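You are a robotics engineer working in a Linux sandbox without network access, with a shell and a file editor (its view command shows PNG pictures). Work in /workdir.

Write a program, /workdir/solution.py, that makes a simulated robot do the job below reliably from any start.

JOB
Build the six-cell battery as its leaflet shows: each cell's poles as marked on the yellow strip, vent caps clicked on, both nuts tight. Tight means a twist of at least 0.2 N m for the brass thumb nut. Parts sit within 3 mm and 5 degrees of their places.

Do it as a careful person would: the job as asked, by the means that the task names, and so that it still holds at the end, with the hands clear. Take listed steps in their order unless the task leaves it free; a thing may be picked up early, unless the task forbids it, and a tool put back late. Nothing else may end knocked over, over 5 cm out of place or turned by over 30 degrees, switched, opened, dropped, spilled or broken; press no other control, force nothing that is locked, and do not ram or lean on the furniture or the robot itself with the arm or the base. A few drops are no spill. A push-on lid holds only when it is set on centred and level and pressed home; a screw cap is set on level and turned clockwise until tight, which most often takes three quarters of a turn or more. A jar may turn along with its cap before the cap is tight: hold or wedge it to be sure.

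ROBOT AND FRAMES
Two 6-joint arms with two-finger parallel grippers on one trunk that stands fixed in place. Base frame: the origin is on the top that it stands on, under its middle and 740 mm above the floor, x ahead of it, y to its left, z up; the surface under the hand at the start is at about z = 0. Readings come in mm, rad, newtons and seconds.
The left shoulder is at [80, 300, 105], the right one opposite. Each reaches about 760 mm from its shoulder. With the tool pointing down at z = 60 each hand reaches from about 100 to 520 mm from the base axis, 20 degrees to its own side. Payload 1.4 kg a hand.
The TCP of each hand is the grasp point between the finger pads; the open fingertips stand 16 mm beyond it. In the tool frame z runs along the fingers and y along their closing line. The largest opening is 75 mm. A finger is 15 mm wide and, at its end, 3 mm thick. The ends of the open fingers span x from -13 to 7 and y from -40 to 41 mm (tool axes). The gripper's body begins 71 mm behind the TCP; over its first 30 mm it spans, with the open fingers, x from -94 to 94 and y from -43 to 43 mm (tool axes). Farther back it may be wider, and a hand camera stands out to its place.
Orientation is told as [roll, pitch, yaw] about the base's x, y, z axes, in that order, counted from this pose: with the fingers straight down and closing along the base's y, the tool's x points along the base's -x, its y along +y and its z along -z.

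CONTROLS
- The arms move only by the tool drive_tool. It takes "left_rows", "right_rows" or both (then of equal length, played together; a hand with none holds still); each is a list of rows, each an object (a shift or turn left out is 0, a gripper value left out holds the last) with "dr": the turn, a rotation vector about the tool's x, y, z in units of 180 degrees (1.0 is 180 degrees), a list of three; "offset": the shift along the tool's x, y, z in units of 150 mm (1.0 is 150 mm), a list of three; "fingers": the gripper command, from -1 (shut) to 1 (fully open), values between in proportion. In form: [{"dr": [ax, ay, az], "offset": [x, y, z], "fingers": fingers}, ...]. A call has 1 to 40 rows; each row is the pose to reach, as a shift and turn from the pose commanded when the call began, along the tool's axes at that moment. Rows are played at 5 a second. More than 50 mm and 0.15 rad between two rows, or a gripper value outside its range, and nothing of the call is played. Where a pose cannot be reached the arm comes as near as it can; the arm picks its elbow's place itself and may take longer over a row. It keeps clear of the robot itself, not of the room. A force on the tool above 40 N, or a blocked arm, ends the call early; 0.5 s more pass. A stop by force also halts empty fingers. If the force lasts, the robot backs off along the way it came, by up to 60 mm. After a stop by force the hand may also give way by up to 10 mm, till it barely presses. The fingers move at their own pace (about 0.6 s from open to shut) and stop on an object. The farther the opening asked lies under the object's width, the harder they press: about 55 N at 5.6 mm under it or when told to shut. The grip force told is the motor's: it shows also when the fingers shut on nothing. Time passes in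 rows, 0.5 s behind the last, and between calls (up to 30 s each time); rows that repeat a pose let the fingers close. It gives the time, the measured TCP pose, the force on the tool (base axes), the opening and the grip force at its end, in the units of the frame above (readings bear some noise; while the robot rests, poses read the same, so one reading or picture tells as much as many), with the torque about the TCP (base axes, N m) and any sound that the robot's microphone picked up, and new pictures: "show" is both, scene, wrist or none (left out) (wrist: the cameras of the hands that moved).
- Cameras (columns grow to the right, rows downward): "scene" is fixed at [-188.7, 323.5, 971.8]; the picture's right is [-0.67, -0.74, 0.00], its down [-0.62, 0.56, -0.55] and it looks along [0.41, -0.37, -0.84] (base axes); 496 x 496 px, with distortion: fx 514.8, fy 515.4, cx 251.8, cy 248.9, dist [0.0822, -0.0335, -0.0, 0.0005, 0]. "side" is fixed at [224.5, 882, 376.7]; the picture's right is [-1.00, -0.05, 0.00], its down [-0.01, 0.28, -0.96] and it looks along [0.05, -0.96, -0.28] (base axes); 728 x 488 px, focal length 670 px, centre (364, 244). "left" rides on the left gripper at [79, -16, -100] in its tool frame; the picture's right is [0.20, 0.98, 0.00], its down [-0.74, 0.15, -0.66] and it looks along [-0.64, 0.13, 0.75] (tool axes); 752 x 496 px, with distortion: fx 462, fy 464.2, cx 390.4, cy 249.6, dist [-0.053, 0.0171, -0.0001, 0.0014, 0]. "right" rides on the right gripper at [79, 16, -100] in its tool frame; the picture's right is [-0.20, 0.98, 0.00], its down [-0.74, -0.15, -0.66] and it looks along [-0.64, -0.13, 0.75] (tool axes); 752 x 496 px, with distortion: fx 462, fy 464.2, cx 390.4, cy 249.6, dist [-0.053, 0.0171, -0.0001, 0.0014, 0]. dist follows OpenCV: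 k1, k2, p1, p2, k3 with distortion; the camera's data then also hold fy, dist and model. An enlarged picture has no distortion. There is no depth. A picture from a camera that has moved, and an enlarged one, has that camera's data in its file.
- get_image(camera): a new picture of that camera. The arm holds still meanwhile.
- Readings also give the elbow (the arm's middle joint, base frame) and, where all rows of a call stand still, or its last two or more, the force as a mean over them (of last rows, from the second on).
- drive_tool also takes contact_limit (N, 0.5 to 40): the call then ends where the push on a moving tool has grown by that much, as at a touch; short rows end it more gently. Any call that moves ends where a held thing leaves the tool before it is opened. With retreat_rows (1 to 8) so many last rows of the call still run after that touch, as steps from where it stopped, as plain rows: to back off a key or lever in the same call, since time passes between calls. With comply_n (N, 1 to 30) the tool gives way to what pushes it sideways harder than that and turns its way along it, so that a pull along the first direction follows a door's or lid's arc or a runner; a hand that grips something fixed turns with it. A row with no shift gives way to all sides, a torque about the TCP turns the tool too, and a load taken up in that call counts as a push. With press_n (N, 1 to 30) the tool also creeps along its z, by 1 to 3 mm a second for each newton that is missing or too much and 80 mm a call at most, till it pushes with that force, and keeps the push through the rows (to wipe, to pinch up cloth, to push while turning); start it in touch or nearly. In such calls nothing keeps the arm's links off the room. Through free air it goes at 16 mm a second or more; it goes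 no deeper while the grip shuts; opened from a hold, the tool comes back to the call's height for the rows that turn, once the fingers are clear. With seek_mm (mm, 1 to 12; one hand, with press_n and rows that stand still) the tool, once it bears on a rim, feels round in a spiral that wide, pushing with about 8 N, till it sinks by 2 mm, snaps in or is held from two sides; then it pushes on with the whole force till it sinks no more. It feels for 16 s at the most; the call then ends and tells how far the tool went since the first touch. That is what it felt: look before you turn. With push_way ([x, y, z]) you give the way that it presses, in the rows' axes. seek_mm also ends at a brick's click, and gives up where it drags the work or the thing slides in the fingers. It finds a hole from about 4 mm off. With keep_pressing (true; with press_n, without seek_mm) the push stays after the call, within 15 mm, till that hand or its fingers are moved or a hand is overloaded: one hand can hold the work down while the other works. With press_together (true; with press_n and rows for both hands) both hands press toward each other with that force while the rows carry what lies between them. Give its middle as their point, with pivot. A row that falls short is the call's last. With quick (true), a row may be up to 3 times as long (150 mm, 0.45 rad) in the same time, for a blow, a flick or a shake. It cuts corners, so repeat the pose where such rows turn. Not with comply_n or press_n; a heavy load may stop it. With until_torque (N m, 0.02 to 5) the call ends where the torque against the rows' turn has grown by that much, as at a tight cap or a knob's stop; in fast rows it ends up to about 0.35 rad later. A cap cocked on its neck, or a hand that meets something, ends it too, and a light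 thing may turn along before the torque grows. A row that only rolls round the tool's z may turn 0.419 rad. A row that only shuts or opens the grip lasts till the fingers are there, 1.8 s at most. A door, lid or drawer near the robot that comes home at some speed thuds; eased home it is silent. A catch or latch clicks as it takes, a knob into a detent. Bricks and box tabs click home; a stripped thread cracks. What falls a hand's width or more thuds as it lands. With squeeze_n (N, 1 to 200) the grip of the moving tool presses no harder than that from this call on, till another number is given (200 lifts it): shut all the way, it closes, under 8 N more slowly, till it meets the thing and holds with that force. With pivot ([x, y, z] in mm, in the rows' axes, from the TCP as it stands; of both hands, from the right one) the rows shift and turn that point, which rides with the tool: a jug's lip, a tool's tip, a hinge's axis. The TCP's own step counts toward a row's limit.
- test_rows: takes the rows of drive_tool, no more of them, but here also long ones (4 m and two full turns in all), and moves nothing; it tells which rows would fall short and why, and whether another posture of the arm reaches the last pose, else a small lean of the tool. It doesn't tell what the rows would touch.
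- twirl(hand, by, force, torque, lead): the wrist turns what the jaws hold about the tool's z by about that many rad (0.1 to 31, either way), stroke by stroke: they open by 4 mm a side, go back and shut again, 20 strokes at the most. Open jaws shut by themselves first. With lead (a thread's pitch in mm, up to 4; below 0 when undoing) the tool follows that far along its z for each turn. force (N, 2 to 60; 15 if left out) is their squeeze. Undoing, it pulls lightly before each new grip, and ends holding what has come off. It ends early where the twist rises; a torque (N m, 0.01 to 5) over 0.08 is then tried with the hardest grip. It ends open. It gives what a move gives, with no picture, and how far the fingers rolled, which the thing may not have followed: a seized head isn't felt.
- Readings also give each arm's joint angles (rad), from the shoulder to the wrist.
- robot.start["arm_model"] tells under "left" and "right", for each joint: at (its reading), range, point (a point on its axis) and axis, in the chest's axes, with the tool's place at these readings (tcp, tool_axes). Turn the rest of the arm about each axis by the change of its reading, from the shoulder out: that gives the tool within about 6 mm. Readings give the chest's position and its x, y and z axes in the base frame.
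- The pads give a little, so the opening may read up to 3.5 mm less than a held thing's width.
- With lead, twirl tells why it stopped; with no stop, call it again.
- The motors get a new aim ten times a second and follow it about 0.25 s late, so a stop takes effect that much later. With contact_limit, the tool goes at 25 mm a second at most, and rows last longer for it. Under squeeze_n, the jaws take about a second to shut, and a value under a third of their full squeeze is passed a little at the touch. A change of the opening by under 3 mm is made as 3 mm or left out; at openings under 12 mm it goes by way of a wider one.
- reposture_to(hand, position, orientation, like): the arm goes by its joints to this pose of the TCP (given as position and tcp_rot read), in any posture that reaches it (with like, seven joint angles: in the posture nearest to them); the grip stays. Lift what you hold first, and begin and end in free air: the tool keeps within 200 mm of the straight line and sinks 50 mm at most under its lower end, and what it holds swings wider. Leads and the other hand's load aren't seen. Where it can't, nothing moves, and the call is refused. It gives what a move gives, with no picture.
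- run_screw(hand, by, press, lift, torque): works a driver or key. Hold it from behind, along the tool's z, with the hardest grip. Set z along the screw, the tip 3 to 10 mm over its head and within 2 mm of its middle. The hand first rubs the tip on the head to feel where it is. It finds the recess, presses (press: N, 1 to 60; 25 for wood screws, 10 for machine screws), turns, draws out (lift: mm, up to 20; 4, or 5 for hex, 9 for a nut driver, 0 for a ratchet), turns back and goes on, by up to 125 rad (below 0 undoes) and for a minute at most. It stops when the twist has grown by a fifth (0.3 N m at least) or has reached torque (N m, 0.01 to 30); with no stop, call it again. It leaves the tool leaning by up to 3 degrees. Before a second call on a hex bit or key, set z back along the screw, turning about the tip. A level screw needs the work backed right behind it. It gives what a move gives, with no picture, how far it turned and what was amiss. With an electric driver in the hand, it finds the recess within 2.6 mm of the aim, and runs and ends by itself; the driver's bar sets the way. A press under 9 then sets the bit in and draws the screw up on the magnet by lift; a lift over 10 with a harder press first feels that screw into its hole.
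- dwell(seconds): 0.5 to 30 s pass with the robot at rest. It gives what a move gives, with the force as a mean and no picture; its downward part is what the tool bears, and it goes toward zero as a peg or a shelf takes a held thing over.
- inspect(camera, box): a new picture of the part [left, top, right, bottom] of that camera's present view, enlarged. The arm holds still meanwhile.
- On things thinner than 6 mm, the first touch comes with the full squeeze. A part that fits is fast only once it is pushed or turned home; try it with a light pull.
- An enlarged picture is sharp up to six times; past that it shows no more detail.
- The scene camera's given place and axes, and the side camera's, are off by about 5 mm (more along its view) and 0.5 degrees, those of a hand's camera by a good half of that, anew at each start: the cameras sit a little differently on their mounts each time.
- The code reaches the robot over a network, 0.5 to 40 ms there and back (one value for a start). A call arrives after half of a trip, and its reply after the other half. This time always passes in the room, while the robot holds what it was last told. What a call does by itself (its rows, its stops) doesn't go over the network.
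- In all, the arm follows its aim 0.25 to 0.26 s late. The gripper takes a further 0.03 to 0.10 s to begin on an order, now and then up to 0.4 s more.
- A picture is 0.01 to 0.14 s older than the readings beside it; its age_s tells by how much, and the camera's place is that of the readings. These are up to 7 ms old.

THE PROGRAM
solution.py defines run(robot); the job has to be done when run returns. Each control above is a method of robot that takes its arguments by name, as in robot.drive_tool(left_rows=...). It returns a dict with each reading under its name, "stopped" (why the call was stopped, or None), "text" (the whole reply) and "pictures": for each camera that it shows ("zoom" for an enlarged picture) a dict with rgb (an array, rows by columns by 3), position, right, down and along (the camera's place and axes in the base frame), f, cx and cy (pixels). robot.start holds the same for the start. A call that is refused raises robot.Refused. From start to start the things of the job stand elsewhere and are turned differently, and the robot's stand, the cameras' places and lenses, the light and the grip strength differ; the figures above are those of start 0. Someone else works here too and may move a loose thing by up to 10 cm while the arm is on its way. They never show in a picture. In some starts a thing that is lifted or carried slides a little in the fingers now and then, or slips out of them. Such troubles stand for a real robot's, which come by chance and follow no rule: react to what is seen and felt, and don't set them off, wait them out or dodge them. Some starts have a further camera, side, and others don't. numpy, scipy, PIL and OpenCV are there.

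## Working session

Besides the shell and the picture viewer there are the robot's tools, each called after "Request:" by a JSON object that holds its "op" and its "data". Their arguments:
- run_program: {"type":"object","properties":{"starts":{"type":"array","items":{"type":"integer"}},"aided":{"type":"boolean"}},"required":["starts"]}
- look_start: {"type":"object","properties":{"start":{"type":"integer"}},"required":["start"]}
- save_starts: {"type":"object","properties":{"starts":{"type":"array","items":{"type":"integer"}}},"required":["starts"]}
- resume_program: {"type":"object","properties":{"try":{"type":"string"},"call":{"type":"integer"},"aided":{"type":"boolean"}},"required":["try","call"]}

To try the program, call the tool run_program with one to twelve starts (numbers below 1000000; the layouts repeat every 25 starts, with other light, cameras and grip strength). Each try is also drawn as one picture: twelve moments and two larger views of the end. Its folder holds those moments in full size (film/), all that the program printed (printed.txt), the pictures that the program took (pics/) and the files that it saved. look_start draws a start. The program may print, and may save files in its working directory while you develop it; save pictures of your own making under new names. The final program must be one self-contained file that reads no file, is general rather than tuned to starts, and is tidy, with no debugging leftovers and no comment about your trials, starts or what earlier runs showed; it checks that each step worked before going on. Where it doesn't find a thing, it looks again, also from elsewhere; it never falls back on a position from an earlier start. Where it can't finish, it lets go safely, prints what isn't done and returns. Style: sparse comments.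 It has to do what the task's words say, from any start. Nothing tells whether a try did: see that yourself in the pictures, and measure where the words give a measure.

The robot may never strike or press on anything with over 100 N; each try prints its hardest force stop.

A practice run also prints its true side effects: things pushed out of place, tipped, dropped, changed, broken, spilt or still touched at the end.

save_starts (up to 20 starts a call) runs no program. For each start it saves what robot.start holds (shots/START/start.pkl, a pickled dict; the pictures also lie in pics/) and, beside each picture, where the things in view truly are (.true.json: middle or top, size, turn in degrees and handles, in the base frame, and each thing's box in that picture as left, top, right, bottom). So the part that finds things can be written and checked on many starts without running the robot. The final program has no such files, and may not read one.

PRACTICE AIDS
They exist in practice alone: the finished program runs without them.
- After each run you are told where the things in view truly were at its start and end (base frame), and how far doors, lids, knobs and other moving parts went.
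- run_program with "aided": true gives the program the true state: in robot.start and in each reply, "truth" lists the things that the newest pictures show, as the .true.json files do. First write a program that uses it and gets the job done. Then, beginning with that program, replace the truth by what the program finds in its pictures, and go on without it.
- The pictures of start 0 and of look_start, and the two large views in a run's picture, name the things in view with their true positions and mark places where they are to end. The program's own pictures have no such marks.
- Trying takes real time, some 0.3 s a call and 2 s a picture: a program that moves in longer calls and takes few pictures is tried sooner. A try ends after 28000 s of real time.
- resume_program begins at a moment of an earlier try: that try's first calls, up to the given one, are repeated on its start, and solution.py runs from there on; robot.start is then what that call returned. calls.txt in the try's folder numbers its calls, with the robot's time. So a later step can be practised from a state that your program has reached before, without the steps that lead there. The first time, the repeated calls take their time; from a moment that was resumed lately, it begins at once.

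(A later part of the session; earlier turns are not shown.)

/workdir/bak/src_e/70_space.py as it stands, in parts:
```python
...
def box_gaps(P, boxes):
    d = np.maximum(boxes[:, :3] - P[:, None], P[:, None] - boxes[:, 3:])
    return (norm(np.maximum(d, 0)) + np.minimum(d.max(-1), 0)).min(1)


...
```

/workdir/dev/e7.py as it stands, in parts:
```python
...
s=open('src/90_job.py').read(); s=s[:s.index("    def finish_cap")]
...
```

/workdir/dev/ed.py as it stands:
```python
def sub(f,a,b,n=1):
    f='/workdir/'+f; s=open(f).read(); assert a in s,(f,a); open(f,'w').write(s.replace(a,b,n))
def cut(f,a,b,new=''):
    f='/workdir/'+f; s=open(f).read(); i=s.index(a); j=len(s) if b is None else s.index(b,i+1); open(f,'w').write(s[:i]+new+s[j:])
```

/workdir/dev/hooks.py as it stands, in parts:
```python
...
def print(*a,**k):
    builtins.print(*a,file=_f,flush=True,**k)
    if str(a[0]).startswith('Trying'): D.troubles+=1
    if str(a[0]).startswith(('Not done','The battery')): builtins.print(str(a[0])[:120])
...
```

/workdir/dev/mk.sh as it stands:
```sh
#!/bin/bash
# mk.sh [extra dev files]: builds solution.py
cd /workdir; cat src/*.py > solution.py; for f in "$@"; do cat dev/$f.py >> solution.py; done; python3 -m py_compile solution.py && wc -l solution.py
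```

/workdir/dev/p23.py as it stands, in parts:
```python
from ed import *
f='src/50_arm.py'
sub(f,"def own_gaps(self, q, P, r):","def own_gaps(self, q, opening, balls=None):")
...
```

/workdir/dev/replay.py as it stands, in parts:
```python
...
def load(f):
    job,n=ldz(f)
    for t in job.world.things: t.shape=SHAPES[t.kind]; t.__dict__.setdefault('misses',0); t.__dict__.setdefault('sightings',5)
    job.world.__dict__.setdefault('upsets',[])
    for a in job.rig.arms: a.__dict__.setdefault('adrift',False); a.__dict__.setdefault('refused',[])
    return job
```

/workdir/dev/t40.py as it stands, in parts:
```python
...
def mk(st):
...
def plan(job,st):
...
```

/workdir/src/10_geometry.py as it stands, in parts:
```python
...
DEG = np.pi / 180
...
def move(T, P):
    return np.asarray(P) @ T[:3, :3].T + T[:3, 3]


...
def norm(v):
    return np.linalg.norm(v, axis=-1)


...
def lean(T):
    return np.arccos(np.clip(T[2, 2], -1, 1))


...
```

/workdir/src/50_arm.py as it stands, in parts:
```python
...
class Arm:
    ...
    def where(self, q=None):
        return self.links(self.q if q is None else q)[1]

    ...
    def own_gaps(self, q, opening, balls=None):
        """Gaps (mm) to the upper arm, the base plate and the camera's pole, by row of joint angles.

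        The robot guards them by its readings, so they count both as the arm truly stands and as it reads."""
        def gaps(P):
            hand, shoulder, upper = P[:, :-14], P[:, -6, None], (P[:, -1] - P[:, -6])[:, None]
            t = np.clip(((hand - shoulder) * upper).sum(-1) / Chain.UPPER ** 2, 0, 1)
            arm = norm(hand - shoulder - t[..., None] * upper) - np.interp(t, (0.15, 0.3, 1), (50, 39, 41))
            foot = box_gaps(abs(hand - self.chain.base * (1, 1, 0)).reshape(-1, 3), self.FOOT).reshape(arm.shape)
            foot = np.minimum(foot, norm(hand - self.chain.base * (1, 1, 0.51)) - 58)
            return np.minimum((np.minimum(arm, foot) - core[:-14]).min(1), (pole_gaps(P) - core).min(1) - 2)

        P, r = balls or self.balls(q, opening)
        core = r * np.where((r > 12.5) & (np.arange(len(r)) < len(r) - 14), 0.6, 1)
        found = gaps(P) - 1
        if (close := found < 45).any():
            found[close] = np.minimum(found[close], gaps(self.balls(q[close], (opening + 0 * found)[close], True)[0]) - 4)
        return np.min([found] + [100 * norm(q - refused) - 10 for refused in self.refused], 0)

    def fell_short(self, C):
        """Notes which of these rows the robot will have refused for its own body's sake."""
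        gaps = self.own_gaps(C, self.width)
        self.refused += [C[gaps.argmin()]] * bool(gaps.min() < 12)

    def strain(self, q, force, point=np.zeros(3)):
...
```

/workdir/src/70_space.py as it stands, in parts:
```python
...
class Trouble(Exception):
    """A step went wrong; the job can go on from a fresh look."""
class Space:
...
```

```bash
cd /workdir; export OMP_NUM_THREADS=1; cat > dev/p30.py <<'E'
from ed import *
sub('src/50_arm.py','''        self.refused += [C[gaps.argmin()]] * bool(gaps.min() < 12)
''','''        if gaps.min() < 12:
            self.refused.append(C[gaps.argmin()])
        elif norm(C[-1] - self.q) > 0.06 and norm(C[-1] - self.rest) > 0.5 and not self.held:
            self.refused.append(C[-1])
''')
sub('src/50_arm.py','''            foot = box_gaps(abs(hand - self.chain.base * (1, 1, 0)).reshape(-1, 3), self.FOOT).reshape(arm.shape)
            foot = np.minimum(foot, norm(hand - self.chain.base * (1, 1, 0.51)) - 58)
''','''            off = np.where(Y, abs(hand), hand) - abs(self.chain.base) * (1, 1, 0)
            foot = box_gaps(abs(off).reshape(-1, 3), self.FOOT).reshape(arm.shape)
            foot = np.minimum(foot, norm(off - 0.51 * self.chain.base * Z) - 58)
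''')
sub('src/50_arm.py',"to the upper arm, the base plate and the camera's pole","to the upper arm, both arms' feet and the camera's pole")
E
cat > dev/t80.py <<'E'
from replay import *
job=load('runs/044_start172/job0764.pkl'); a=job.rig.arms[0]
L=pickle.load(open('runs/044_start172/log.pkl','rb'))
for e in L:
    if 765<e['n']<817 and e['arm']=='left' and e['rows']>3:
        q=e['C'][-1]; print(e['n'],q,a.own_gaps(q[None],46.7),job.space.gaps(a,q,46.7),'at q',a.own_gaps(e['q'][None],46.7),job.space.gaps(a,e['q'],46.7)[0,:3],'miss %.3f'%norm(q-e['q']))
print(a.chain.base)
E
PYTHONPATH=$PYTHONPATH:dev python3 dev/t80.py | head -8; cd dev; python3 p30.py; cd ..; dev/mk.sh hooks r_job; PYTHONPATH=$PYTHONPATH:dev python3 dev/t80.py;  grep -n "def gaps" -A42 src/70_space.py
```

```text
766 [-1.43  0.27  1.73  0.51 -0.14 -0.16] [51.34] [[40. 40. 40. 40. 40. 40. 40. 40.]] at q [48.59] [40. 40. 40.] miss 0.027
768 [-1.45  0.5   1.63  0.42 -0.12 -0.13] [46.44] [[40.   19.47 40.   40.   20.5  40.   10.53 40.  ]] at q [61.02] [40. 40. 40.] miss 0.171
769 [-1.43  0.45  1.24  0.84 -0.13 -0.15] [89.37] [[40.   40.   40.   40.   10.58 40.   40.   40.  ]] at q [80.36] [40. 40. 40.] miss 0.089
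773 [-1.43  0.36  1.62  0.69 -0.1  -0.17] [56.43] [[40. 40. 40. 40. 40. 40. 40. 40.]] at q [55.8] [40. 40. 40.] miss 0.022
775 [-1.46  0.58  1.43  0.62 -0.1  -0.13] [58.68] [[40.   27.48 40.   40.    6.96 40.   12.97 40.  ]] at q [65.39] [40. 40. 40.] miss 0.083
776 [-1.44  0.51  1.15  0.93 -0.11 -0.15] [89.93] [[40.  40.  40.  40.   4.8 40.  40.  40. ]] at q [89.91] [40. 40. 40.] miss 0.033
779 [-1.43  0.36  1.62  0.69 -0.13 -0.17] [54.81] [[40. 40. 40. 40. 40. 40. 40. 40.]] at q [53.49] [40. 40. 40.] miss 0.028
782 [-1.46  0.58  1.43  0.62 -0.1  -0.13] [58.89] [[40.   28.1  40.   40.    6.86 40.   13.69 40.  ]] at q [63.47] [40. 40. 40.] miss 0.088
2664 solution.py
766 [-1.43  0.27  1.73  0.51 -0.14 -0.16] [36.71] [[36.71 40.   40.   40.   40.   40.   40.   40.  ]] at q [40.4] [40. 40. 40.] miss 0.027
768 [-1.45  0.5   1.63  0.42 -0.12 -0.13] [-11.21] [[-11.21  19.47  40.    40.    20.5   40.    10.53  40.  ]] at q [1.93] [ 1.93 40.   40.  ] miss 0.171
769 [-1.43  0.45  1.24  0.84 -0.13 -0.15] [70.86] [[40.   40.   40.   40.   10.58 40.   40.   40.  ]] at q [56.13] [40. 40. 40.] miss 0.089
773 [-1.43  0.36  1.62  0.69 -0.1  -0.17] [42.62] [[40. 40. 40. 40. 40. 40. 40. 40.]] at q [46.25] [40. 40. 40.] miss 0.022
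775 [-1.46  0.58  1.43  0.62 -0.1  -0.13] [-17.95] [[-17.95  27.48  40.    40.     6.96  40.    12.97  40.  ]] at q [-3.87] [-3.87 40.   40.  ] miss 0.083
776 [-1.44  0.51  1.15  0.93 -0.11 -0.15] [63.26] [[40.  40.  40.  40.   4.8 40.  40.  40. ]] at q [63.74] [40. 40. 40.] miss 0.033
779 [-1.43  0.36  1.62  0.69 -0.13 -0.17] [42.66] [[40. 40. 40. 40. 40. 40. 40. 40.]] at q [38.53] [38.53 40.   40.  ] miss 0.028
782 [-1.46  0.58  1.43  0.62 -0.1  -0.13] [-18.14] [[-18.14  28.1   40.    40.     6.86  40.    13.69  40.  ]] at q [-3.3] [-3.3 40.  40. ] miss 0.088
783 [-1.45  0.51  1.15  0.93 -0.11 -0.15] [64.98] [[40.   40.   40.   40.    6.42 40.   40.   40.  ]] at q [64.22] [40. 40. 40.] miss 0.037
786 [-1.4   0.1   2.01  0.36 -0.17 -0.17] [50.94] [[40. 40. 40. 40. 40. 40. 40. 40.]] at q [48.1] [40. 40. 40.] miss 0.032
789 [-1.45  0.44  1.76  0.27 -0.12 -0.13] [-7.34] [[-7.34 18.83 40.   40.   31.61 40.    8.7  40.  ]] at q [2.26] [ 2.26 40.   40.  ] miss 0.158
790 [-1.44  0.34  1.42  0.68 -0.14 -0.14] [77.94] [[40.   40.   40.   40.   24.42 40.   40.   40.  ]] at q [58.93] [40. 40. 40.] miss 0.041
794 [-1.4   0.05  2.1   0.25 -0.18 -0.17] [48.7] [[40. 40. 40. 40. 40. 40. 40. 40.]] at q [49.84] [40. 40. 40.] miss 0.027
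796 [-1.44  0.4   1.86  0.14 -0.13 -0.12] [-6.58] [[-6.58 19.18 40.   40.   38.99 40.    9.17 40.  ]] at q [0.84] [ 0.84 40.   40.  ] miss 0.178
797 [-1.43  0.29  1.51  0.57 -0.15 -0.14] [77.7] [[40.  40.  40.  40.  29.2 40.  40.  40. ]] at q [52.58] [40. 40. 40.] miss 0.079
801 [-1.42  0.27  1.77  0.57 -0.12 -0.17] [51.14] [[40. 40. 40. 40. 40. 40. 40. 40.]] at q [49.38] [40. 40. 40.] miss 0.027
803 [-1.45  0.5   1.63  0.43 -0.11 -0.13] [-8.4] [[-8.4  16.65 40.   40.   22.22 40.    9.7  40.  ]] at q [1.1] [ 1.1 40.  40. ] miss 0.168
804 [-1.44  0.45  1.25  0.85 -0.13 -0.15] [68.69] [[40.   40.   40.   40.   11.21 40.   40.   40.  ]] at q [63.85] [40. 40. 40.] miss 0.040
808 [-1.2   0.73  1.14  1.21 -0.57  1.72] [18.25] [[18.25 40.   40.   40.   26.22 40.   40.   40.   40.   40.   40.   40.   40.   40.   40.   40.  ]] at q [21.67] [21.67 40.   40.  ] miss 0.026
810 [-1.21  0.76  1.3   1.   -0.58  1.72] [3.1] [[ 3.1  18.63 40.   40.   27.57 40.   40.   40.   40.    4.68 40.   40.   40.   40.   40.   40.  ]] at q [5.61] [ 5.61 30.73 40.  ] miss 0.034
814 [-1.22  0.79  1.34  0.95 -0.56  1.72] [1.63] [[ 1.63 -2.42 40.   40.   15.32 40.   40.   40.   40.    3.31 40.   40.   40.   40.   40.   40.  ]] at q [2.29] [ 2.29 12.64 40.  ] miss 0.032
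[ 60. 300. 105.]
19:    def gaps(self, arm, Q, opening, load=None, skip=None):
20-        """Gaps (mm) to the room and to each part, by row of joint angles. load: carried points in the tool's frame."""
21-        Q = np.atleast_2d(Q)
22-        P, r = arm.balls(Q, opening)
23-        hand, big = len(r) - 14, np.nonzero(r[:-14] > 12.5)[0]
24-        found = [arm.own_gaps(Q, opening, (P, r))]
25-        r = r + 4 * (r > 12.5)
26-        if load is not None:
27-            load = carry(arm.where(Q), load)
28-            P, r = np.concatenate([P, load], 1), np.r_[r, np.zeros(load.shape[1])]
29-            found = [np.minimum(found[0], pole_gaps(load).min(1) - 8)]
30-        floor = self.world.floor
31-        walls = np.minimum(P[..., :2] - floor.lo, floor.hi - P[..., :2]).min(-1) - 8
32-        clutter = np.maximum(floor.at(floor.apart, P), P[..., 2] - floor.at(floor.height, P) + 99 * (floor.at(floor.height, P) == 0))
33-        found += [(a - r).min(1) for a in (P[..., 2] + 5 * (r < 5), walls, clutter)]
34-
35-        def near(lo, hi, Pl, measure):
36-            gap = np.full(P.shape[:2], self.FAR)
37-            close = (np.maximum(lo - Pl, Pl - hi).max(-1) < r + self.FAR)
38-            if close.any():
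39-                gap[close] = measure(Pl[close]) - np.broadcast_to(r, close.shape)[close]
40-            found.append(gap.min(1))
41-
42-        other = self.arms[arm is self.arms[0]]
43-        middles, radii = other.balls(other.rest, other.opening)
44-        big = np.r_[0, len(FINGER_BALLS), big, hand:hand + 14]
45-        middles, radii = middles[0, big], radii[big] + 15
46-        near(middles.min(0) - 60, middles.max(0) + 60, P, lambda Pl: (norm(Pl[:, None] - middles) - radii).min(1))
47-        lo, hi = P.min((0, 1)) - 90, P.max((0, 1)) + 90
48-        for thing in self.world.things:
49-            T, shape = thing.where(), thing.shape
50-            middle, doubt = move(T, shape.middle), 7 * (thing.kind == 'leaflet')
51-            if thing is not skip and thing is not arm.held and np.maximum(lo - middle, middle - hi).max() < shape.size:
52-                near(shape.lo - doubt, shape.hi + doubt, move(inv(T), P), lambda Pl: box_gaps(Pl, shape.hull) - doubt)
53-        return np.minimum(np.array(found).T, self.FAR)
54-
55-    def route(self, arm, goal):
56-        """A path of joint angles to the goal, high where it can be, and the speed that its clearance allows."""
57-        load = arm.held and move(arm.held.T, arm.held.shape.skin)
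58-        opening = max(arm.opening, arm.width)
59-        wet = arm.held and arm.held.kind == 'cell' and max(lean(arm.where(q) @ arm.held.T) for q in (arm.q, goal)) < 40 * DEG
60-        ends = self.gaps(arm, np.array([arm.q, goal]), opening, load).min(1) - 1.5
61-        lowest = np.array([(0, 0, 16)]) if load is None else load
```

```bash
cd /workdir; export OMP_NUM_THREADS=1; cat dev/t40.py; (time timeout 400 env PYTHONPATH=$PYTHONPATH:dev python3 dev/t40.py 0 1 3 5 6 12 13 > /tmp/a.txt 2>&1) 2>&1 | grep real & (timeout 400 env PYTHONPATH=$PYTHONPATH:dev python3 dev/t40.py 14 17 20 23 24 22 2 > /tmp/b.txt 2>&1); wait; cat /tmp/a.txt /tmp/b.txt | cut -c1-260
```

```text
from lib import *
import json,collections
class R0:
    def __init__(s,st): s.start=ld(f'/workdir/shots/{st}/start.pkl')
    def get_image(s,camera): return s.start
def mk(st):
    job=Job(R0(st)); rig=job.rig; W=job.world
    v=rig.picture(); 
    W.find(v,rig.scene.guess,['leaflet'])
    tr={}
    for f in glob.glob(f'/workdir/shots/{st}/pics/*.true.json'):
        for t in json.load(open(f))['things']: tr[(t['name'],*t['centre'])]=t
    for kind,T in truth(tr.values()):
        t=Thing(job.belief,kind,T,spread(1,1)); t.fit=True; W.things.append(t)
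    W.floor.take(v,rig.scene.T,W.unhidden(v,rig.scene.T))
    for t in W.things:
        if t.kind!='leaflet':
            a=W.floor.near(t,15+0.6*min(t.shape.hi[2],110)); W.floor.votes[a]=np.maximum(W.floor.votes[a],1)
    W.floor.survey()
    for a in rig.arms: a.q=PARK.copy(); a.aimed=PARK.copy()
    return job
def plan(job,st):
    W=job.world; rig=job.rig; P=job.planner
    print('==',st,'missing',{k:COUNT[k]-len(W.all(k)) for k in W.missing()},'floor',W.floor.lo,W.floor.hi,'carrier',[(t.T[:2,3],round(yaw_of(t.T)/DEG)) for t in W.all('carrier')],flush=True)
    if not W.all('carrier'): return
    if not W.strip: W.strip=9; W.marks[0]=9*(-1)**np.arange(6)
    rig.view_from_above=lambda *a,**k:None
    job.lay_out()
    for places in job.steps:
        for _ in range(14):
            op=[p for p in places if not p.part]
            if not op: break
            if not W.loose(op[0].kind):
                k=op[0]; t=Thing(job.belief,k.kind,np.eye(4),spread(1,1)); W.things.append(t); t.holder=k.base(); t.T=inv(t.holder.where())@k.where(); k.part=t; continue
            t=time.time(); cost,arm,part,targets,later=job.loosely(lambda:P.choose(W.loose(op[0].kind),op)); t=time.time()-t
            if np.isinf(cost):
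                print('  INF',op[0].name,[p.T[:2,3] for p in W.loose(op[0].kind)]); 
                k=op[0]; t=W.loose(k.kind)[0]; t.holder=k.base(); t.T=inv(t.holder.where())@k.where(); k.part=t; continue
            grips=P.grips(part); c=P.at_part(arm,part)+later; s,g=np.unravel_index(c.argmin(),c.shape); G=grips.poses[g]; T0=part.where()@grips.turns[s]; note=''
            try:
                arm.opening=min(grips.widths[g]+22,75); rises=P.rises(part.kind,0)
                Q=job.line(arm,T0,G,rises); arm.q=PARK.copy(); m=job.space.route(arm,Q[2])[1]
                arm.q=Q[-1]; arm.opening=0; arm.width=arm.gripped=grips.widths[g]; part.holder=arm; part.T=inv(G); arm.held=part
                costs={pl:P.at_place(arm,pl,part)[:,0] for pl in targets}; pl=min(costs,key=lambda p:costs[p].min())
                if np.isinf(costs[pl].min()):
                    note+=' SETDOWN'; pl=job.loosely(lambda:P.relay(arm,part,0,P.ends(op)))[1]; costs={pl:P.at_place(arm,pl,part)[:,0]}
                T=pl.where()@GRIPS[part.kind].turns[costs[pl].argmin()]
                Q=job.line(arm,T,G,P.rises(part.kind,pl.entry)); m2=job.space.route(arm,Q[-1])[1]
                if min(m,m2)<0.5: note+=' margins %.0f %.0f'%(18*m,18*m2)
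            except Exception as e:
                note+=' FAIL '+repr(e); pl=op[0]; T=pl.where()
            arm.held=None; arm.q=PARK.copy()
            if cost>9 or note or P.spare<8: print('  %.1fs cost %.1f'%(t,cost),arm.name,part.kind,T0[:2,3].round(),'->',pl.name,pl.where()[:2,3].round(),'w',grips.widths[g],'tilt',grips.tilts[g],'spare',P.spare,'askew'*P.askew,note,flush=True)
            part.holder=pl.base(); part.T=T if pl.holder is None else inv(part.holder.where())@T
            if pl.holder is None: part.moves+=1
            else: pl.part=part
    for pl in job.steps[-1]:
        try: a,poses=P.stroke(pl.part,pl.where()@pose(-THREAD_START*Z)); print('  stroke',a.name,5*len(poses),end='')
        except Trouble as e: print('  STROKE',e,end='')
    print(flush=True)
if __name__=='__main__':
  for st in sys.argv[1:]: plan(mk(st),st)
real	3m2.346s
== 0 missing {'cap': 3, 'nut': 2} floor [-999. -554.] [774. 484.] carrier [(array([319., -90.]), 93)]
  2.6s cost 9.5 right cell [129. 196.] -> cell 4 [318. -69.] w 32.0 tilt -45 spare 8.0   FAIL Trouble('no free way for the right arm')
  stroke right 170  stroke left 160
== 1 missing {'cap': 3, 'nut': 2} floor [-999. -674.] [754. 440.] carrier [(array([ 345., -173.]), -90)]
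  stroke right 155  stroke right 170
== 3 missing {'cap': 3, 'nut': 2} floor [-999. -534.] [744. 494.] carrier [(array([351., -31.]), -93)]
  5.5s cost 9.3 right link [ 187. -293.] -> a free spot [220. -40.] w 24.0 tilt 0 spare 8.0  
  stroke left 165  stroke right 170
== 5 missing {'leaflet': 1, 'link': 1, 'cap': 2, 'nut': 2} floor [-999. -440.] [744. 494.] carrier [(array([370., -11.]), 91)]
  5.4s cost 9.6 right link [ 601. -319.] -> a free spot [220. -50.] w 24.0 tilt 28 spare 8.0  
  stroke right 165  stroke left 165
== 6 missing {'cap': 3, 'nut': 2} floor [-999. -764.] [754. 440.] carrier [(array([ 358., -267.]), -91)]
  stroke right 165  stroke right 170
== 12 missing {'cap': 3, 'nut': 2} floor [-999. -514.] [704. 694.] carrier [(array([284., -33.]), -92)]
  2.2s cost 9.3 left cell [196. 225.] -> a free spot [140.  20.] w 32.0 tilt 0 spare 8.0  
  11.9s cost 10.1 left link [214. -79.] -> a free spot [180. -40.] w 24.0 tilt -15 spare 8.0  
  stroke left 170  stroke right 170
== 13 missing {'cap': 3, 'nut': 2} floor [-999. -634.] [754. 464.] carrier [(array([ 308., -144.]), -92)]
  2.1s cost 5.8 right cap [ 634. -442.] -> vent cap 2 [310. -81.] w 18.13242968427517 tilt -38 spare 6.0 askew 
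  stroke left 155  stroke right 170
== 14 missing {'cap': 3, 'nut': 2} floor [-999. -564.] [754. 534.] carrier [(array([346., -60.]), -102)]
  1.9s cost 11.9 right cap [ 130. -338.] -> vent cap 1 [368.  43.] w 16.0 tilt -15 spare 8.0  
  stroke left 155  stroke right 170
== 17 missing {'cap': 3, 'nut': 2} floor [-999. -664.] [764. 444.] carrier [(array([250., -32.]), -177)]
  0.5s cost 2.7 right cell [ 125. -177.] -> a free spot [200.  90.] w 35.81780016139564 tilt 15 spare 8.0   SETDOWN
  stroke right 140  stroke right 170
== 20 missing {'cap': 3, 'nut': 2} floor [-999. -574.] [754. 574.] carrier [(array([ 340., -102.]), -87)]
  stroke left 155  stroke right 170
== 23 missing {'cap': 3, 'nut': 2} floor [-999. -664.] [774. 534.] carrier [(array([ 336., -168.]), -83)]
  4.9s cost 9.9 right link [ 174. -292.] -> a free spot [220.  20.] w 24.0 tilt -15 spare 8.0  
  stroke right 155  stroke right 170
== 24 missing {'cap': 3, 'nut': 2} floor [-999. -654.] [754. 504.] carrier [(array([ 320., -213.]), -91)]
  0.3s cost 6.1 right link [ 211. -361.] -> link 2-3 [ 303. -171.] w 14.0 tilt -15 spare 8.0   margins 8 18
  2.5s cost 11.4 right link [ 317. -600.] -> a free spot [210.  80.] w 24.0 tilt 43 spare 8.0  
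  stroke right 160  stroke right 170
== 22 missing {'cap': 3, 'nut': 2} floor [-999. -664.] [764. 440.] carrier [(array([ 357., -206.]), -97)]
  stroke right 155  stroke right 170
== 2 missing {'cap': 3, 'nut': 2} floor [-999. -754.] [764. 440.] carrier [(array([ 360., -240.]), -83)]
  stroke right 165  stroke right 170
```

```bash
cd /workdir; export OMP_NUM_THREADS=1; sed -n '55,125p' src/70_space.py; cat > dev/t81.py <<'E'
from t40 import *
old=Space.route
def route(s,arm,goal):
    try: return old(s,arm,goal)
    except Trouble:
        load=arm.held and move(arm.held.T,arm.held.shape.skin)
        print('NOWAY',arm.name,arm.held and arm.held.kind,arm.q,goal,'\n',s.gaps(arm,np.array([arm.q,goal]),max(arm.opening,arm.width),load))
        for t in np.linspace(0,1,12):
            q=arm.q+(goal-arm.q)*t; print(arm.where(q)[:3,3],s.gaps(arm,q,max(arm.opening,arm.width),load)[0,:5], arm.held and lean(arm.where(q)@arm.held.T)/DEG)
        raise SystemExit
Space.route=route
plan(mk('0'),'0')
E
PYTHONPATH=$PYTHONPATH:dev python3 dev/t81.py
```

```text
    def route(self, arm, goal):
        """A path of joint angles to the goal, high where it can be, and the speed that its clearance allows."""
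        load = arm.held and move(arm.held.T, arm.held.shape.skin)
        opening = max(arm.opening, arm.width)
        wet = arm.held and arm.held.kind == 'cell' and max(lean(arm.where(q) @ arm.held.T) for q in (arm.q, goal)) < 40 * DEG
        ends = self.gaps(arm, np.array([arm.q, goal]), opening, load).min(1) - 1.5
        lowest = np.array([(0, 0, 16)]) if load is None else load
        rng, cruise = np.random.default_rng(2), 20 + (POST_TOP if self.world.all('carrier') else STUD_TOP)

        def lifted(q, back, fold):
            return np.clip(q + (0, -back, fold, -0.5 * fold, 0, 0), arm.chain.low + 0.05, arm.chain.high - 0.05)

        def raised(q, mm):
            away = (arm.where(q)[:3, 3] - arm.chain.base) * (1, 1, 0)
            up, room = arm.solve(pose(mm * Z + unit(away) * np.clip(150 - norm(away), 0, mm)) @ arm.where(q))
            return up if room > 0.03 and abs(up - q).max() < 0.8 else q

        def rated(nodes):
            Q = arm.dense(np.array([arm.q, *nodes, goal]), 0.3)
            Q = arm.levelled(Q) if wet else Q
            T, s = arm.where(Q), arm.lengths(Q)
            low = np.maximum(cruise - carry(T, lowest)[..., 2].min(1), 0)
            tipped = np.arccos(np.clip(T[:, 2, :3] @ arm.held.T[:3, 2], -1, 1)) if wet else 0 * s
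            if tipped.max() > max(self.UPRIGHT, tipped[0] + 0.01, tipped[-1] + 0.01) or arm.chain.room(Q).min() < min(0.01, arm.chain.room(arm.q)):
                return np.inf, Q, s
            return s[-1] + 20 * tipped.max() + 0.003 * low[1:] @ norm(np.diff(T[:, :2, 3], axis=0)), Q, s

        lifts = [(0.08, 0), (0.18, 0), (0.3, 0), (0.3, 0.25), (0.5, 0.3), (0.8, 0.7)]
        plain = [[]] + [[lifted(arm.q, *a), lifted(goal, *a)] for a in lifts]
        plain += [[lifted(q, *a)] for a in lifts for q in (arm.q, goal, (arm.q + goal) / 2)]
        tucked = [np.r_[q[0], TUCKED[:4], q[5] / 2] for q in (arm.q, goal)]
        for a, b in ((raised(arm.q, mm), raised(goal, mm)) for mm in (35, 80)):
            plain += [[a, lifted(a, *lift), lifted(b, *lift), b] for lift in ((0, 0), (0.15, 0), (0.3, 0.25))]
            plain += [[a, *tucked, b], [a, lifted(a, 0.15, 0), *tucked, lifted(b, 0.15, 0), b]]
        ways, gaps = [], {}
        for batch, margin in enumerate(self.MARGINS):
            drawn = [[lifted(arm.q, *rng.uniform(0, 0.25 * batch, 2) * (1, 0.6)) + rng.normal(0, 0.03 * batch, 6),
                      lifted((arm.q + goal) / 2, *rng.uniform(0, 0.3 * batch, 2)) + rng.normal(0, 0.1 * batch, 6),
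                      lifted(goal, *rng.uniform(0, 0.25 * batch, 2) * (1, 0.6)) + rng.normal(0, 0.03 * batch, 6)] for _ in range(35)]
            ways += [way for way in map(rated, drawn if batch else plain) if way[0] < np.inf]
            for _, Q, s in sorted(ways, key=lambda way: way[0]):
                if id(Q) not in gaps:
                    gaps[id(Q)] = self.gaps(arm, Q, opening, load).min(1)
                if (gaps[id(Q)] >= np.minimum(np.minimum(ends[0] + 0.4 * margin * s, ends[1] + 0.4 * margin * (s[-1] - s)), margin)).all():
                    return Q, margin / self.MARGINS[0]
        raise Trouble(f'no free way for the {arm.name} arm')

    def vantages(self, arm, frame, points, weights, facing=None):
        """High postures from which the hand's camera shows these points well, best first, each with what it shows."""
        Q = self.perches[(arm.chain.room(self.perches) > 0.05) & (norm(self.perches[:, None] - arm.perched).min(1) > 0.7)]
        eyes = arm.where(Q) @ arm.mount.T
        rays = points - eyes[:, None, :3, 3]
        P, far = rays @ eyes[:, :3, :3], norm(rays)
        shows = (P[..., 2] > 80) & (frame.at(frame.clear, frame.pixels(P) * 1.08 - 0.08 * frame.centre) > 0) & (far < 640)
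        worth = shows * np.minimum(1, (330 / far) ** 1.5)
        if facing is not None:
            worth *= np.clip(-(rays * facing).sum(-1) / far, 0, 0.7)
        worth = worth @ weights * (1 - 0.04 * abs(Q - arm.q).max(1))
        order = np.argsort(-worth)[:150]
        order = order[(self.gaps(arm, Q[order], arm.opening).min(1) > 35) & (worth[order] > 0)]
        return [(worth[i], Q[i], shows[i]) for i in order[:4]]
== 0 missing {'cap': 3, 'nut': 2} floor [-999. -554.] [774. 484.] carrier [(array([319., -90.]), 93)]
NOWAY right cell [ 1.13  0.74  0.8   1.43  0.78 -1.77] [ 1.56  0.19  1.61  1.44 -0.78  1.44] 
 [[40.   40.   40.   40.   26.34 40.   40.   40.   40.   40.   40.   40.   40.   40.   40.   40.  ]
 [40.   40.   40.   40.   40.   40.   40.   40.   40.   40.   40.   40.   40.   40.   40.   40.  ]]
[128.03 193.92 207.77] [40.   40.   40.   40.   26.34] 1.500000000000287
[112.48 170.57 188.97] [40.  40.  40.  40.  39.8] 14.672802226266436
[103.89 143.62 170.48] [40.   40.   40.   40.   34.42] 26.509463454175627
[103.   114.61 154.25] [40.   40.   40.   40.   35.03] 36.14167935233133
[109.66  85.49 142.16] [40. 40. 40. 40. 40.] 43.0071112946717
[122.74  58.3  135.69] [40. 40. 40. 40. 40.] 46.60865610101563
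[140.3   34.92 135.69] [40. 40. 40. 40. 40.] 46.63295913242156
[159.84  16.8  142.18] [40. 40. 40. 40. 40.] 43.048018782620126
[178.69   4.68 154.35] [40. 40. 40. 40. 40.] 36.109946896456606
[194.41  -1.5  170.68] [40. 40. 40. 40. 40.] 26.273426785912548
[205.17  -2.57 189.19] [40. 40. 40. 40. 40.] 14.067540951150207
[210.   -0.  207.8] [40. 40. 40. 40. 40.] 0.0
```

```bash
cd /workdir; export OMP_NUM_THREADS=1; cat > dev/p31.py <<'E'
from ed import *
sub('src/70_space.py','def route(self, arm, goal):','def route(self, arm, goal, level=True):')
sub('src/70_space.py',"wet = arm.held and arm.held.kind == 'cell' and","wet = level and arm.held and arm.held.kind == 'cell' and")
sub('src/70_space.py','''        raise Trouble(f'no free way for the {arm.name} arm')
''','''        if wet:
            return self.route(arm, goal, False)
        raise Trouble(f'no free way for the {arm.name} arm')
''')
E
cd dev; python3 p31.py; cd ..; dev/mk.sh hooks r_job; cat dev/r_job.py; PYTHONPATH=$PYTHONPATH:dev python3 dev/t40.py 0; cp -r src bak/src_i; free -m; df -h /workdir | tail -1
```

```text
2666 solution.py
def run(robot): play(Job(Spy(robot)))
== 0 missing {'cap': 3, 'nut': 2} floor [-999. -554.] [774. 484.] carrier [(array([319., -90.]), 93)]
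  2.2s cost 9.5 right cell [129. 196.] -> a free spot [210.   0.] w 32.0 tilt -45 spare 8.0  
  stroke right 170  stroke left 160
               total        used        free      shared  buff/cache   available
Mem:            3984         322        3496          13         409        3661
Swap:              0           0           0
/dev/vda        252G  8.5G   73G  11% /
```

Request:
{"op": "run_program", "data": {"starts": [187,188,189,175,176,178]}}

```text
start 187: the program ran to its end; ended at 1657 s after 980 calls; force stops 0; side effects: none; picture: runs/045_start187/film.png
truly, at the start (base frame, mm): blue cell carrier middle [284.0, -33.0, 72.0], turned -92.0 degrees; wet cell middle [196.0, 225.0, 53.0], turned 67.0 degrees; wet cell middle [231.0, 322.0, 53.0], turned 85.0 degrees; wet cell middle [182.0, 1.0, 53.0], turned -10.0 degrees; wet cell middle [355.0, 392.0, 53.0], turned 165.0 degrees; wet cell middle [442.0, 200.0, 53.0], turned 2.0 degrees; wet cell middle [267.0, 252.0, 53.0], turned -179.0 degrees; cell link middle [279.0, -306.0, 12.0], turned -145.0 degrees; cell link middle [214.0, -79.0, 12.0], turned -86.0 degrees; cell link middle [63.0, -142.0, 12.0], turned 85.0 degrees; cell link middle [196.0, -387.0, 12.0], turned -140.0 degrees; cell link middle [122.0, -101.0, 12.0], turned -81.0 degrees; clear cover middle [424.0, -22.0, 20.0], turned -87.0 degrees; vent cap middle [204.0, -189.0, 8.0], turned -55.0 degrees; vent cap middle [160.0, -145.0, 8.0], turned -13.0 degrees; vent cap middle [-10.0, -291.0, 8.0], turned 13.0 degrees
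truly, at the end (base frame, mm): blue cell carrier middle [284.0, -33.0, 72.0], turned -92.0 degrees; wet cell middle [281.0, -138.0, 60.0], turned 88.0 degrees; wet cell middle [283.0, -53.0, 60.0], turned 88.0 degrees; wet cell middle [282.0, -96.0, 60.0], turned -92.0 degrees; wet cell middle [286.0, 30.0, 60.0], turned 88.0 degrees; wet cell middle [288.0, 72.0, 61.0], turned -92.0 degrees; wet cell middle [285.0, -12.0, 60.0], turned -92.0 degrees; cell link middle [299.0, -117.0, 112.0], turned -92.0 degrees; cell link middle [268.0, 10.0, 112.0], turned -92.0 degrees; cell link middle [265.0, -73.0, 112.0], turned 89.0 degrees; cell link middle [301.0, -34.0, 112.0], turned -92.0 degrees; cell link middle [304.0, 50.0, 112.0], turned -93.0 degrees; clear cover middle [285.0, -34.0, 144.0], turned -92.0 degrees; vent cap middle [281.0, -138.0, 106.0], turned -136.0 degrees; vent cap middle [288.0, 72.0, 106.0], turned -55.0 degrees; brass thumb nut middle [279.0, -176.0, 137.0], turned 171.0 degrees
The battery is built.

start 188: the program ran to its end; ended at 1560 s after 950 calls; force stops 0; side effects: none; picture: runs/045_start188/film.png
truly, at the start (base frame, mm): blue cell carrier middle [308.0, -144.0, 72.0], turned -92.0 degrees; wet cell middle [233.0, 122.0, 53.0], turned 38.0 degrees; wet cell middle [59.0, 138.0, 53.0], turned -104.0 degrees; wet cell middle [95.0, -75.0, 53.0], turned -118.0 degrees; wet cell middle [237.0, 53.0, 53.0], turned 76.0 degrees; wet cell middle [407.0, 144.0, 53.0], turned 68.0 degrees; wet cell middle [497.0, 198.0, 53.0], turned 63.0 degrees; cell link middle [152.0, -476.0, 12.0], turned 110.0 degrees; cell link middle [455.0, -438.0, 12.0], turned -87.0 degrees; cell link middle [460.0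, -543.0, 12.0], turned 26.0 degrees; cell link middle [229.0, -411.0, 12.0], turned 7.0 degrees; cell link middle [91.0, -174.0, 12.0], turned 29.0 degrees; clear cover middle [484.0, -188.0, 20.0], turned -91.0 degrees; vent cap middle [134.0, -303.0, 8.0], turned 27.0 degrees; vent cap middle [380.0, -284.0, 8.0], turned 31.0 degrees; vent cap middle [428.0, -253.0, 8.0], turned 139.0 degrees
truly, at the end (base frame, mm): blue cell carrier middle [308.0, -143.0, 72.0], turned -92.0 degrees; wet cell middle [305.0, -248.0, 60.0], turned 88.0 degrees; wet cell middle [311.0, -39.0, 61.0], turned -93.0 degrees; wet cell middle [309.0, -123.0, 61.0], turned -92.0 degrees; wet cell middle [306.0, -206.0, 60.0], turned -92.0 degrees; wet cell middle [310.0, -80.0, 61.0], turned 88.0 degrees; wet cell middle [307.0, -165.0, 60.0], turned 88.0 degrees; cell link middle [289.0, -186.0, 112.0], turned -91.0 degrees; cell link middle [325.0, -144.0, 112.0], turned 88.0 degrees; cell link middle [324.0, -228.0, 112.0], turned 88.0 degrees; cell link middle [328.0, -60.0, 113.0], turned 88.0 degrees; cell link middle [292.0, -101.0, 113.0], turned -91.0 degrees; clear cover middle [309.0, -144.0, 144.0], turned -92.0 degrees; vent cap middle [305.0, -248.0, 106.0], turned -6.0 degrees; vent cap middle [307.0, -165.0, 106.0], turned 5.0 degrees; vent cap middle [310.0, -80.0, 106.0], turned 44.0 degrees
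The battery is built.

start 189: the program ran to its end; ended at 1510 s after 869 calls; force stops 0; side effects: none; picture: runs/045_start189/film.png
truly, at the start (base frame, mm): blue cell carrier middle [346.0, -60.0, 72.0], turned -102.0 degrees; wet cell middle [227.0, -18.0, 53.0], turned 169.0 degrees; wet cell middle [140.0, -9.0, 53.0], turned 123.0 degrees; wet cell middle [436.0, 256.0, 53.0], turned 150.0 degrees; wet cell middle [571.0, 250.0, 53.0], turned -34.0 degrees; wet cell middle [308.0, 161.0, 53.0], turned -109.0 degrees; wet cell middle [77.0, 99.0, 53.0], turned 123.0 degrees; cell link middle [79.0, -115.0, 12.0], turned -47.0 degrees; cell link middle [470.0, -421.0, 12.0], turned -12.0 degrees; cell link middle [385.0, -279.0, 12.0], turned -148.0 degrees; cell link middle [542.0, -388.0, 12.0], turned 57.0 degrees; cell link middle [165.0, -439.0, 12.0], turned -130.0 degrees; clear cover middle [479.0, -47.0, 20.0], turned -90.0 degrees; vent cap middle [187.0, -157.0, 8.0], turned 141.0 degrees; vent cap middle [462.0, -324.0, 8.0], turned -24.0 degrees; vent cap middle [130.0, -338.0, 8.0], turned -160.0 degrees
truly, at the end (base frame, mm): blue cell carrier middle [346.0, -60.0, 72.0], turned -102.0 degrees; wet cell middle [332.0, -122.0, 60.0], turned -102.0 degrees; wet cell middle [323.0, -163.0, 60.0], turned 77.0 degrees; wet cell middle [359.0, 1.0, 60.0], turned 77.0 degrees; wet cell middle [368.0, 42.0, 61.0], turned -103.0 degrees; wet cell middle [350.0, -40.0, 60.0], turned -102.0 degrees; wet cell middle [341.0, -81.0, 60.0], turned 77.0 degrees; cell link middle [338.0, -16.0, 112.0], turned -103.0 degrees; cell link middle [380.0, 18.0, 113.0], turned 77.0 degrees; cell link middle [345.0, -146.0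, 112.0], turned -102.0 degrees; cell link middle [363.0, -64.0, 112.0], turned 77.0 degrees; cell link middle [319.0, -97.0, 112.0], turned 78.0 degrees; clear cover middle [346.0, -59.0, 144.0], turned -102.0 degrees; vent cap middle [350.0, -40.0, 106.0], turned -141.0 degrees; vent cap middle [323.0, -163.0, 106.0], turned -37.0 degrees; vent cap middle [368.0, 42.0, 106.0], turned 56.0 degrees
The battery is built.

start 175: the program ran to its end; ended at 1718 s after 991 calls; force stops 0; side effects: none; picture: runs/045_start175/film.png
truly, at the start (base frame, mm): blue cell carrier middle [319.0, -90.0, 72.0], turned 93.0 degrees; wet cell middle [367.0, 122.0, 53.0], turned -175.0 degrees; wet cell middle [129.0, 196.0, 53.0], turned 57.0 degrees; wet cell middle [242.0, 135.0, 53.0], turned -40.0 degrees; wet cell middle [269.0, 217.0, 53.0], turned 35.0 degrees; wet cell middle [416.0, 308.0, 53.0], turned -20.0 degrees; wet cell middle [482.0, 232.0, 53.0], turned 43.0 degrees; cell link middle [535.0, -393.0, 12.0], turned -148.0 degrees; cell link middle [227.0, -106.0, 12.0], turned -152.0 degrees; cell link middle [445.0, -243.0, 12.0], turned -75.0 degrees; cell link middle [163.0, -200.0, 12.0], turned -176.0 degrees; cell link middle [272.0, -395.0, 12.0], turned 106.0 degrees; clear cover middle [484.0, -23.0, 20.0], turned -89.0 degrees; vent cap middle [103.0, -143.0, 8.0], turned -5.0 degrees; vent cap middle [246.0, -461.0, 8.0], turned 118.0 degrees; vent cap middle [565.0, -313.0, 8.0], turned 145.0 degrees
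truly, at the end (base frame, mm): blue cell carrier middle [319.0, -90.0, 72.0], turned 93.0 degrees; wet cell middle [320.0, -112.0, 60.0], turned 92.0 degrees; wet cell middle [318.0, -69.0, 60.0], turned -87.0 degrees; wet cell middle [314.0, 15.0, 61.0], turned -87.0 degrees; wet cell middle [316.0, -27.0, 60.0], turned 93.0 degrees; wet cell middle [324.0, -195.0, 60.0], turned 93.0 degrees; wet cell middle [323.0, -153.0, 60.0], turned -87.0 degrees; cell link middle [297.0, -7.0, 112.0], turned -87.0 degrees; cell link middle [306.0, -175.0, 112.0], turned -89.0 degrees; cell link middle [301.0, -91.0, 112.0], turned 93.0 degrees; cell link middle [335.0, -47.0, 112.0], turned -87.0 degrees; cell link middle [338.0, -131.0, 112.0], turned -86.0 degrees; clear cover middle [321.0, -89.0, 144.0], turned -87.0 degrees; vent cap middle [318.0, -69.0, 106.0], turned -121.0 degrees; vent cap middle [316.0, -27.0, 106.0], turned -143.0 degrees; vent cap middle [320.0, -112.0, 106.0], turned 149.0 degrees
The battery is built.

start 176: the program ran to its end; ended at 2311 s after 1589 calls; force stops 0; side effects: none; picture: runs/045_start176/film.png
truly, at the start (base frame, mm): blue cell carrier middle [345.0, -173.0, 72.0], turned -90.0 degrees; wet cell middle [222.0, -9.0, 53.0], turned -160.0 degrees; wet cell middle [150.0, -108.0, 53.0], turned -32.0 degrees; wet cell middle [329.0, 51.0, 53.0], turned 160.0 degrees; wet cell middle [366.0, 236.0, 53.0], turned -53.0 degrees; wet cell middle [537.0, 120.0, 53.0], turned 100.0 degrees; wet cell middle [454.0, 46.0, 53.0], turned -135.0 degrees; cell link middle [242.0, -274.0, 12.0], turned -96.0 degrees; cell link middle [224.0, -369.0, 12.0], turned -140.0 degrees; cell link middle [194.0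, -489.0, 12.0], turned 94.0 degrees; cell link middle [118.0, -536.0, 12.0], turned 76.0 degrees; cell link middle [286.0, -442.0, 12.0], turned -57.0 degrees; clear cover middle [465.0, -186.0, 20.0], turned -104.0 degrees; vent cap middle [192.0, -546.0, 8.0], turned -26.0 degrees; vent cap middle [393.0, -521.0, 8.0], turned -9.0 degrees; vent cap middle [501.0, -519.0, 8.0], turned 84.0 degrees
truly, at the end (base frame, mm): blue cell carrier middle [345.0, -172.0, 72.0], turned -90.0 degrees; wet cell middle [345.0, -68.0, 61.0], turned -90.0 degrees; wet cell middle [345.0, -235.0, 60.0], turned -90.0 degrees; wet cell middle [344.0, -151.0, 60.0], turned -90.0 degrees; wet cell middle [345.0, -277.0, 60.0], turned 90.0 degrees; wet cell middle [345.0, -109.0, 61.0], turned 90.0 degrees; wet cell middle [345.0, -194.0, 60.0], turned 90.0 degrees; cell link middle [328.0, -214.0, 112.0], turned -90.0 degrees; cell link middle [327.0, -131.0, 112.0], turned -91.0 degrees; cell link middle [362.0, -172.0, 112.0], turned -90.0 degrees; cell link middle [363.0, -257.0, 112.0], turned -90.0 degrees; cell link middle [362.0, -89.0, 113.0], turned 91.0 degrees; clear cover middle [346.0, -174.0, 144.0], turned -90.0 degrees; vent cap middle [345.0, -277.0, 106.0], turned 63.0 degrees; vent cap middle [345.0, -235.0, 106.0], turned -36.0 degrees; vent cap middle [344.0, -151.0, 106.0], turned 114.0 degrees
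The battery is built.

start 178: the program ran to its end; ended at 1574 s after 944 calls; force stops 0; side effects: none; picture: runs/045_start178/film.png
truly, at the start (base frame, mm): blue cell carrier middle [351.0, -31.0, 72.0], turned -93.0 degrees; wet cell middle [473.0, 162.0, 53.0], turned -20.0 degrees; wet cell middle [370.0, 355.0, 53.0], turned 0.0 degrees; wet cell middle [202.0, -64.0, 53.0], turned -148.0 degrees; wet cell middle [309.0, 253.0, 53.0], turned 28.0 degrees; wet cell middle [117.0, -15.0, 53.0], turned 97.0 degrees; wet cell middle [408.0, 248.0, 53.0], turned 153.0 degrees; cell link middle [333.0, -382.0, 12.0], turned 73.0 degrees; cell link middle [575.0, -367.0, 12.0], turned -150.0 degrees; cell link middle [187.0, -293.0, 12.0], turned 161.0 degrees; cell link middle [470.0, -384.0, 12.0], turned 111.0 degrees; cell link middle [179.0, -150.0, 12.0], turned -151.0 degrees; clear cover middle [459.0, -132.0, 20.0], turned -92.0 degrees; vent cap middle [408.0, -331.0, 8.0], turned 29.0 degrees; vent cap middle [305.0, -219.0, 8.0], turned -167.0 degrees; vent cap middle [264.0, -145.0, 8.0], turned -59.0 degrees
truly, at the end (base frame, mm): blue cell carrier middle [351.0, -31.0, 72.0], turned -93.0 degrees; wet cell middle [350.0, -52.0, 60.0], turned 87.0 degrees; wet cell middle [357.0, 73.0, 61.0], turned -93.0 degrees; wet cell middle [352.0, -10.0, 60.0], turned -93.0 degrees; wet cell middle [347.0, -94.0, 60.0], turned -93.0 degrees; wet cell middle [345.0, -136.0, 60.0], turned 87.0 degrees; wet cell middle [355.0, 31.0, 60.0], turned 87.0 degrees; cell link middle [368.0, -32.0, 112.0], turned -93.0 degrees; cell link middle [373.0, 52.0, 113.0], turned -94.0 degrees; cell link middle [336.0, 11.0, 112.0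], turned -94.0 degrees; cell link middle [363.0, -116.0, 112.0], turned -93.0 degrees; cell link middle [332.0, -73.0, 112.0], turned -93.0 degrees; clear cover middle [351.0, -31.0, 144.0], turned -93.0 degrees; vent cap middle [347.0, -94.0, 106.0], turned 57.0 degrees; vent cap middle [357.0, 73.0, 106.0], turned 138.0 degrees; vent cap middle [345.0, -136.0, 106.0], turned -61.0 degrees
The battery is built.
```

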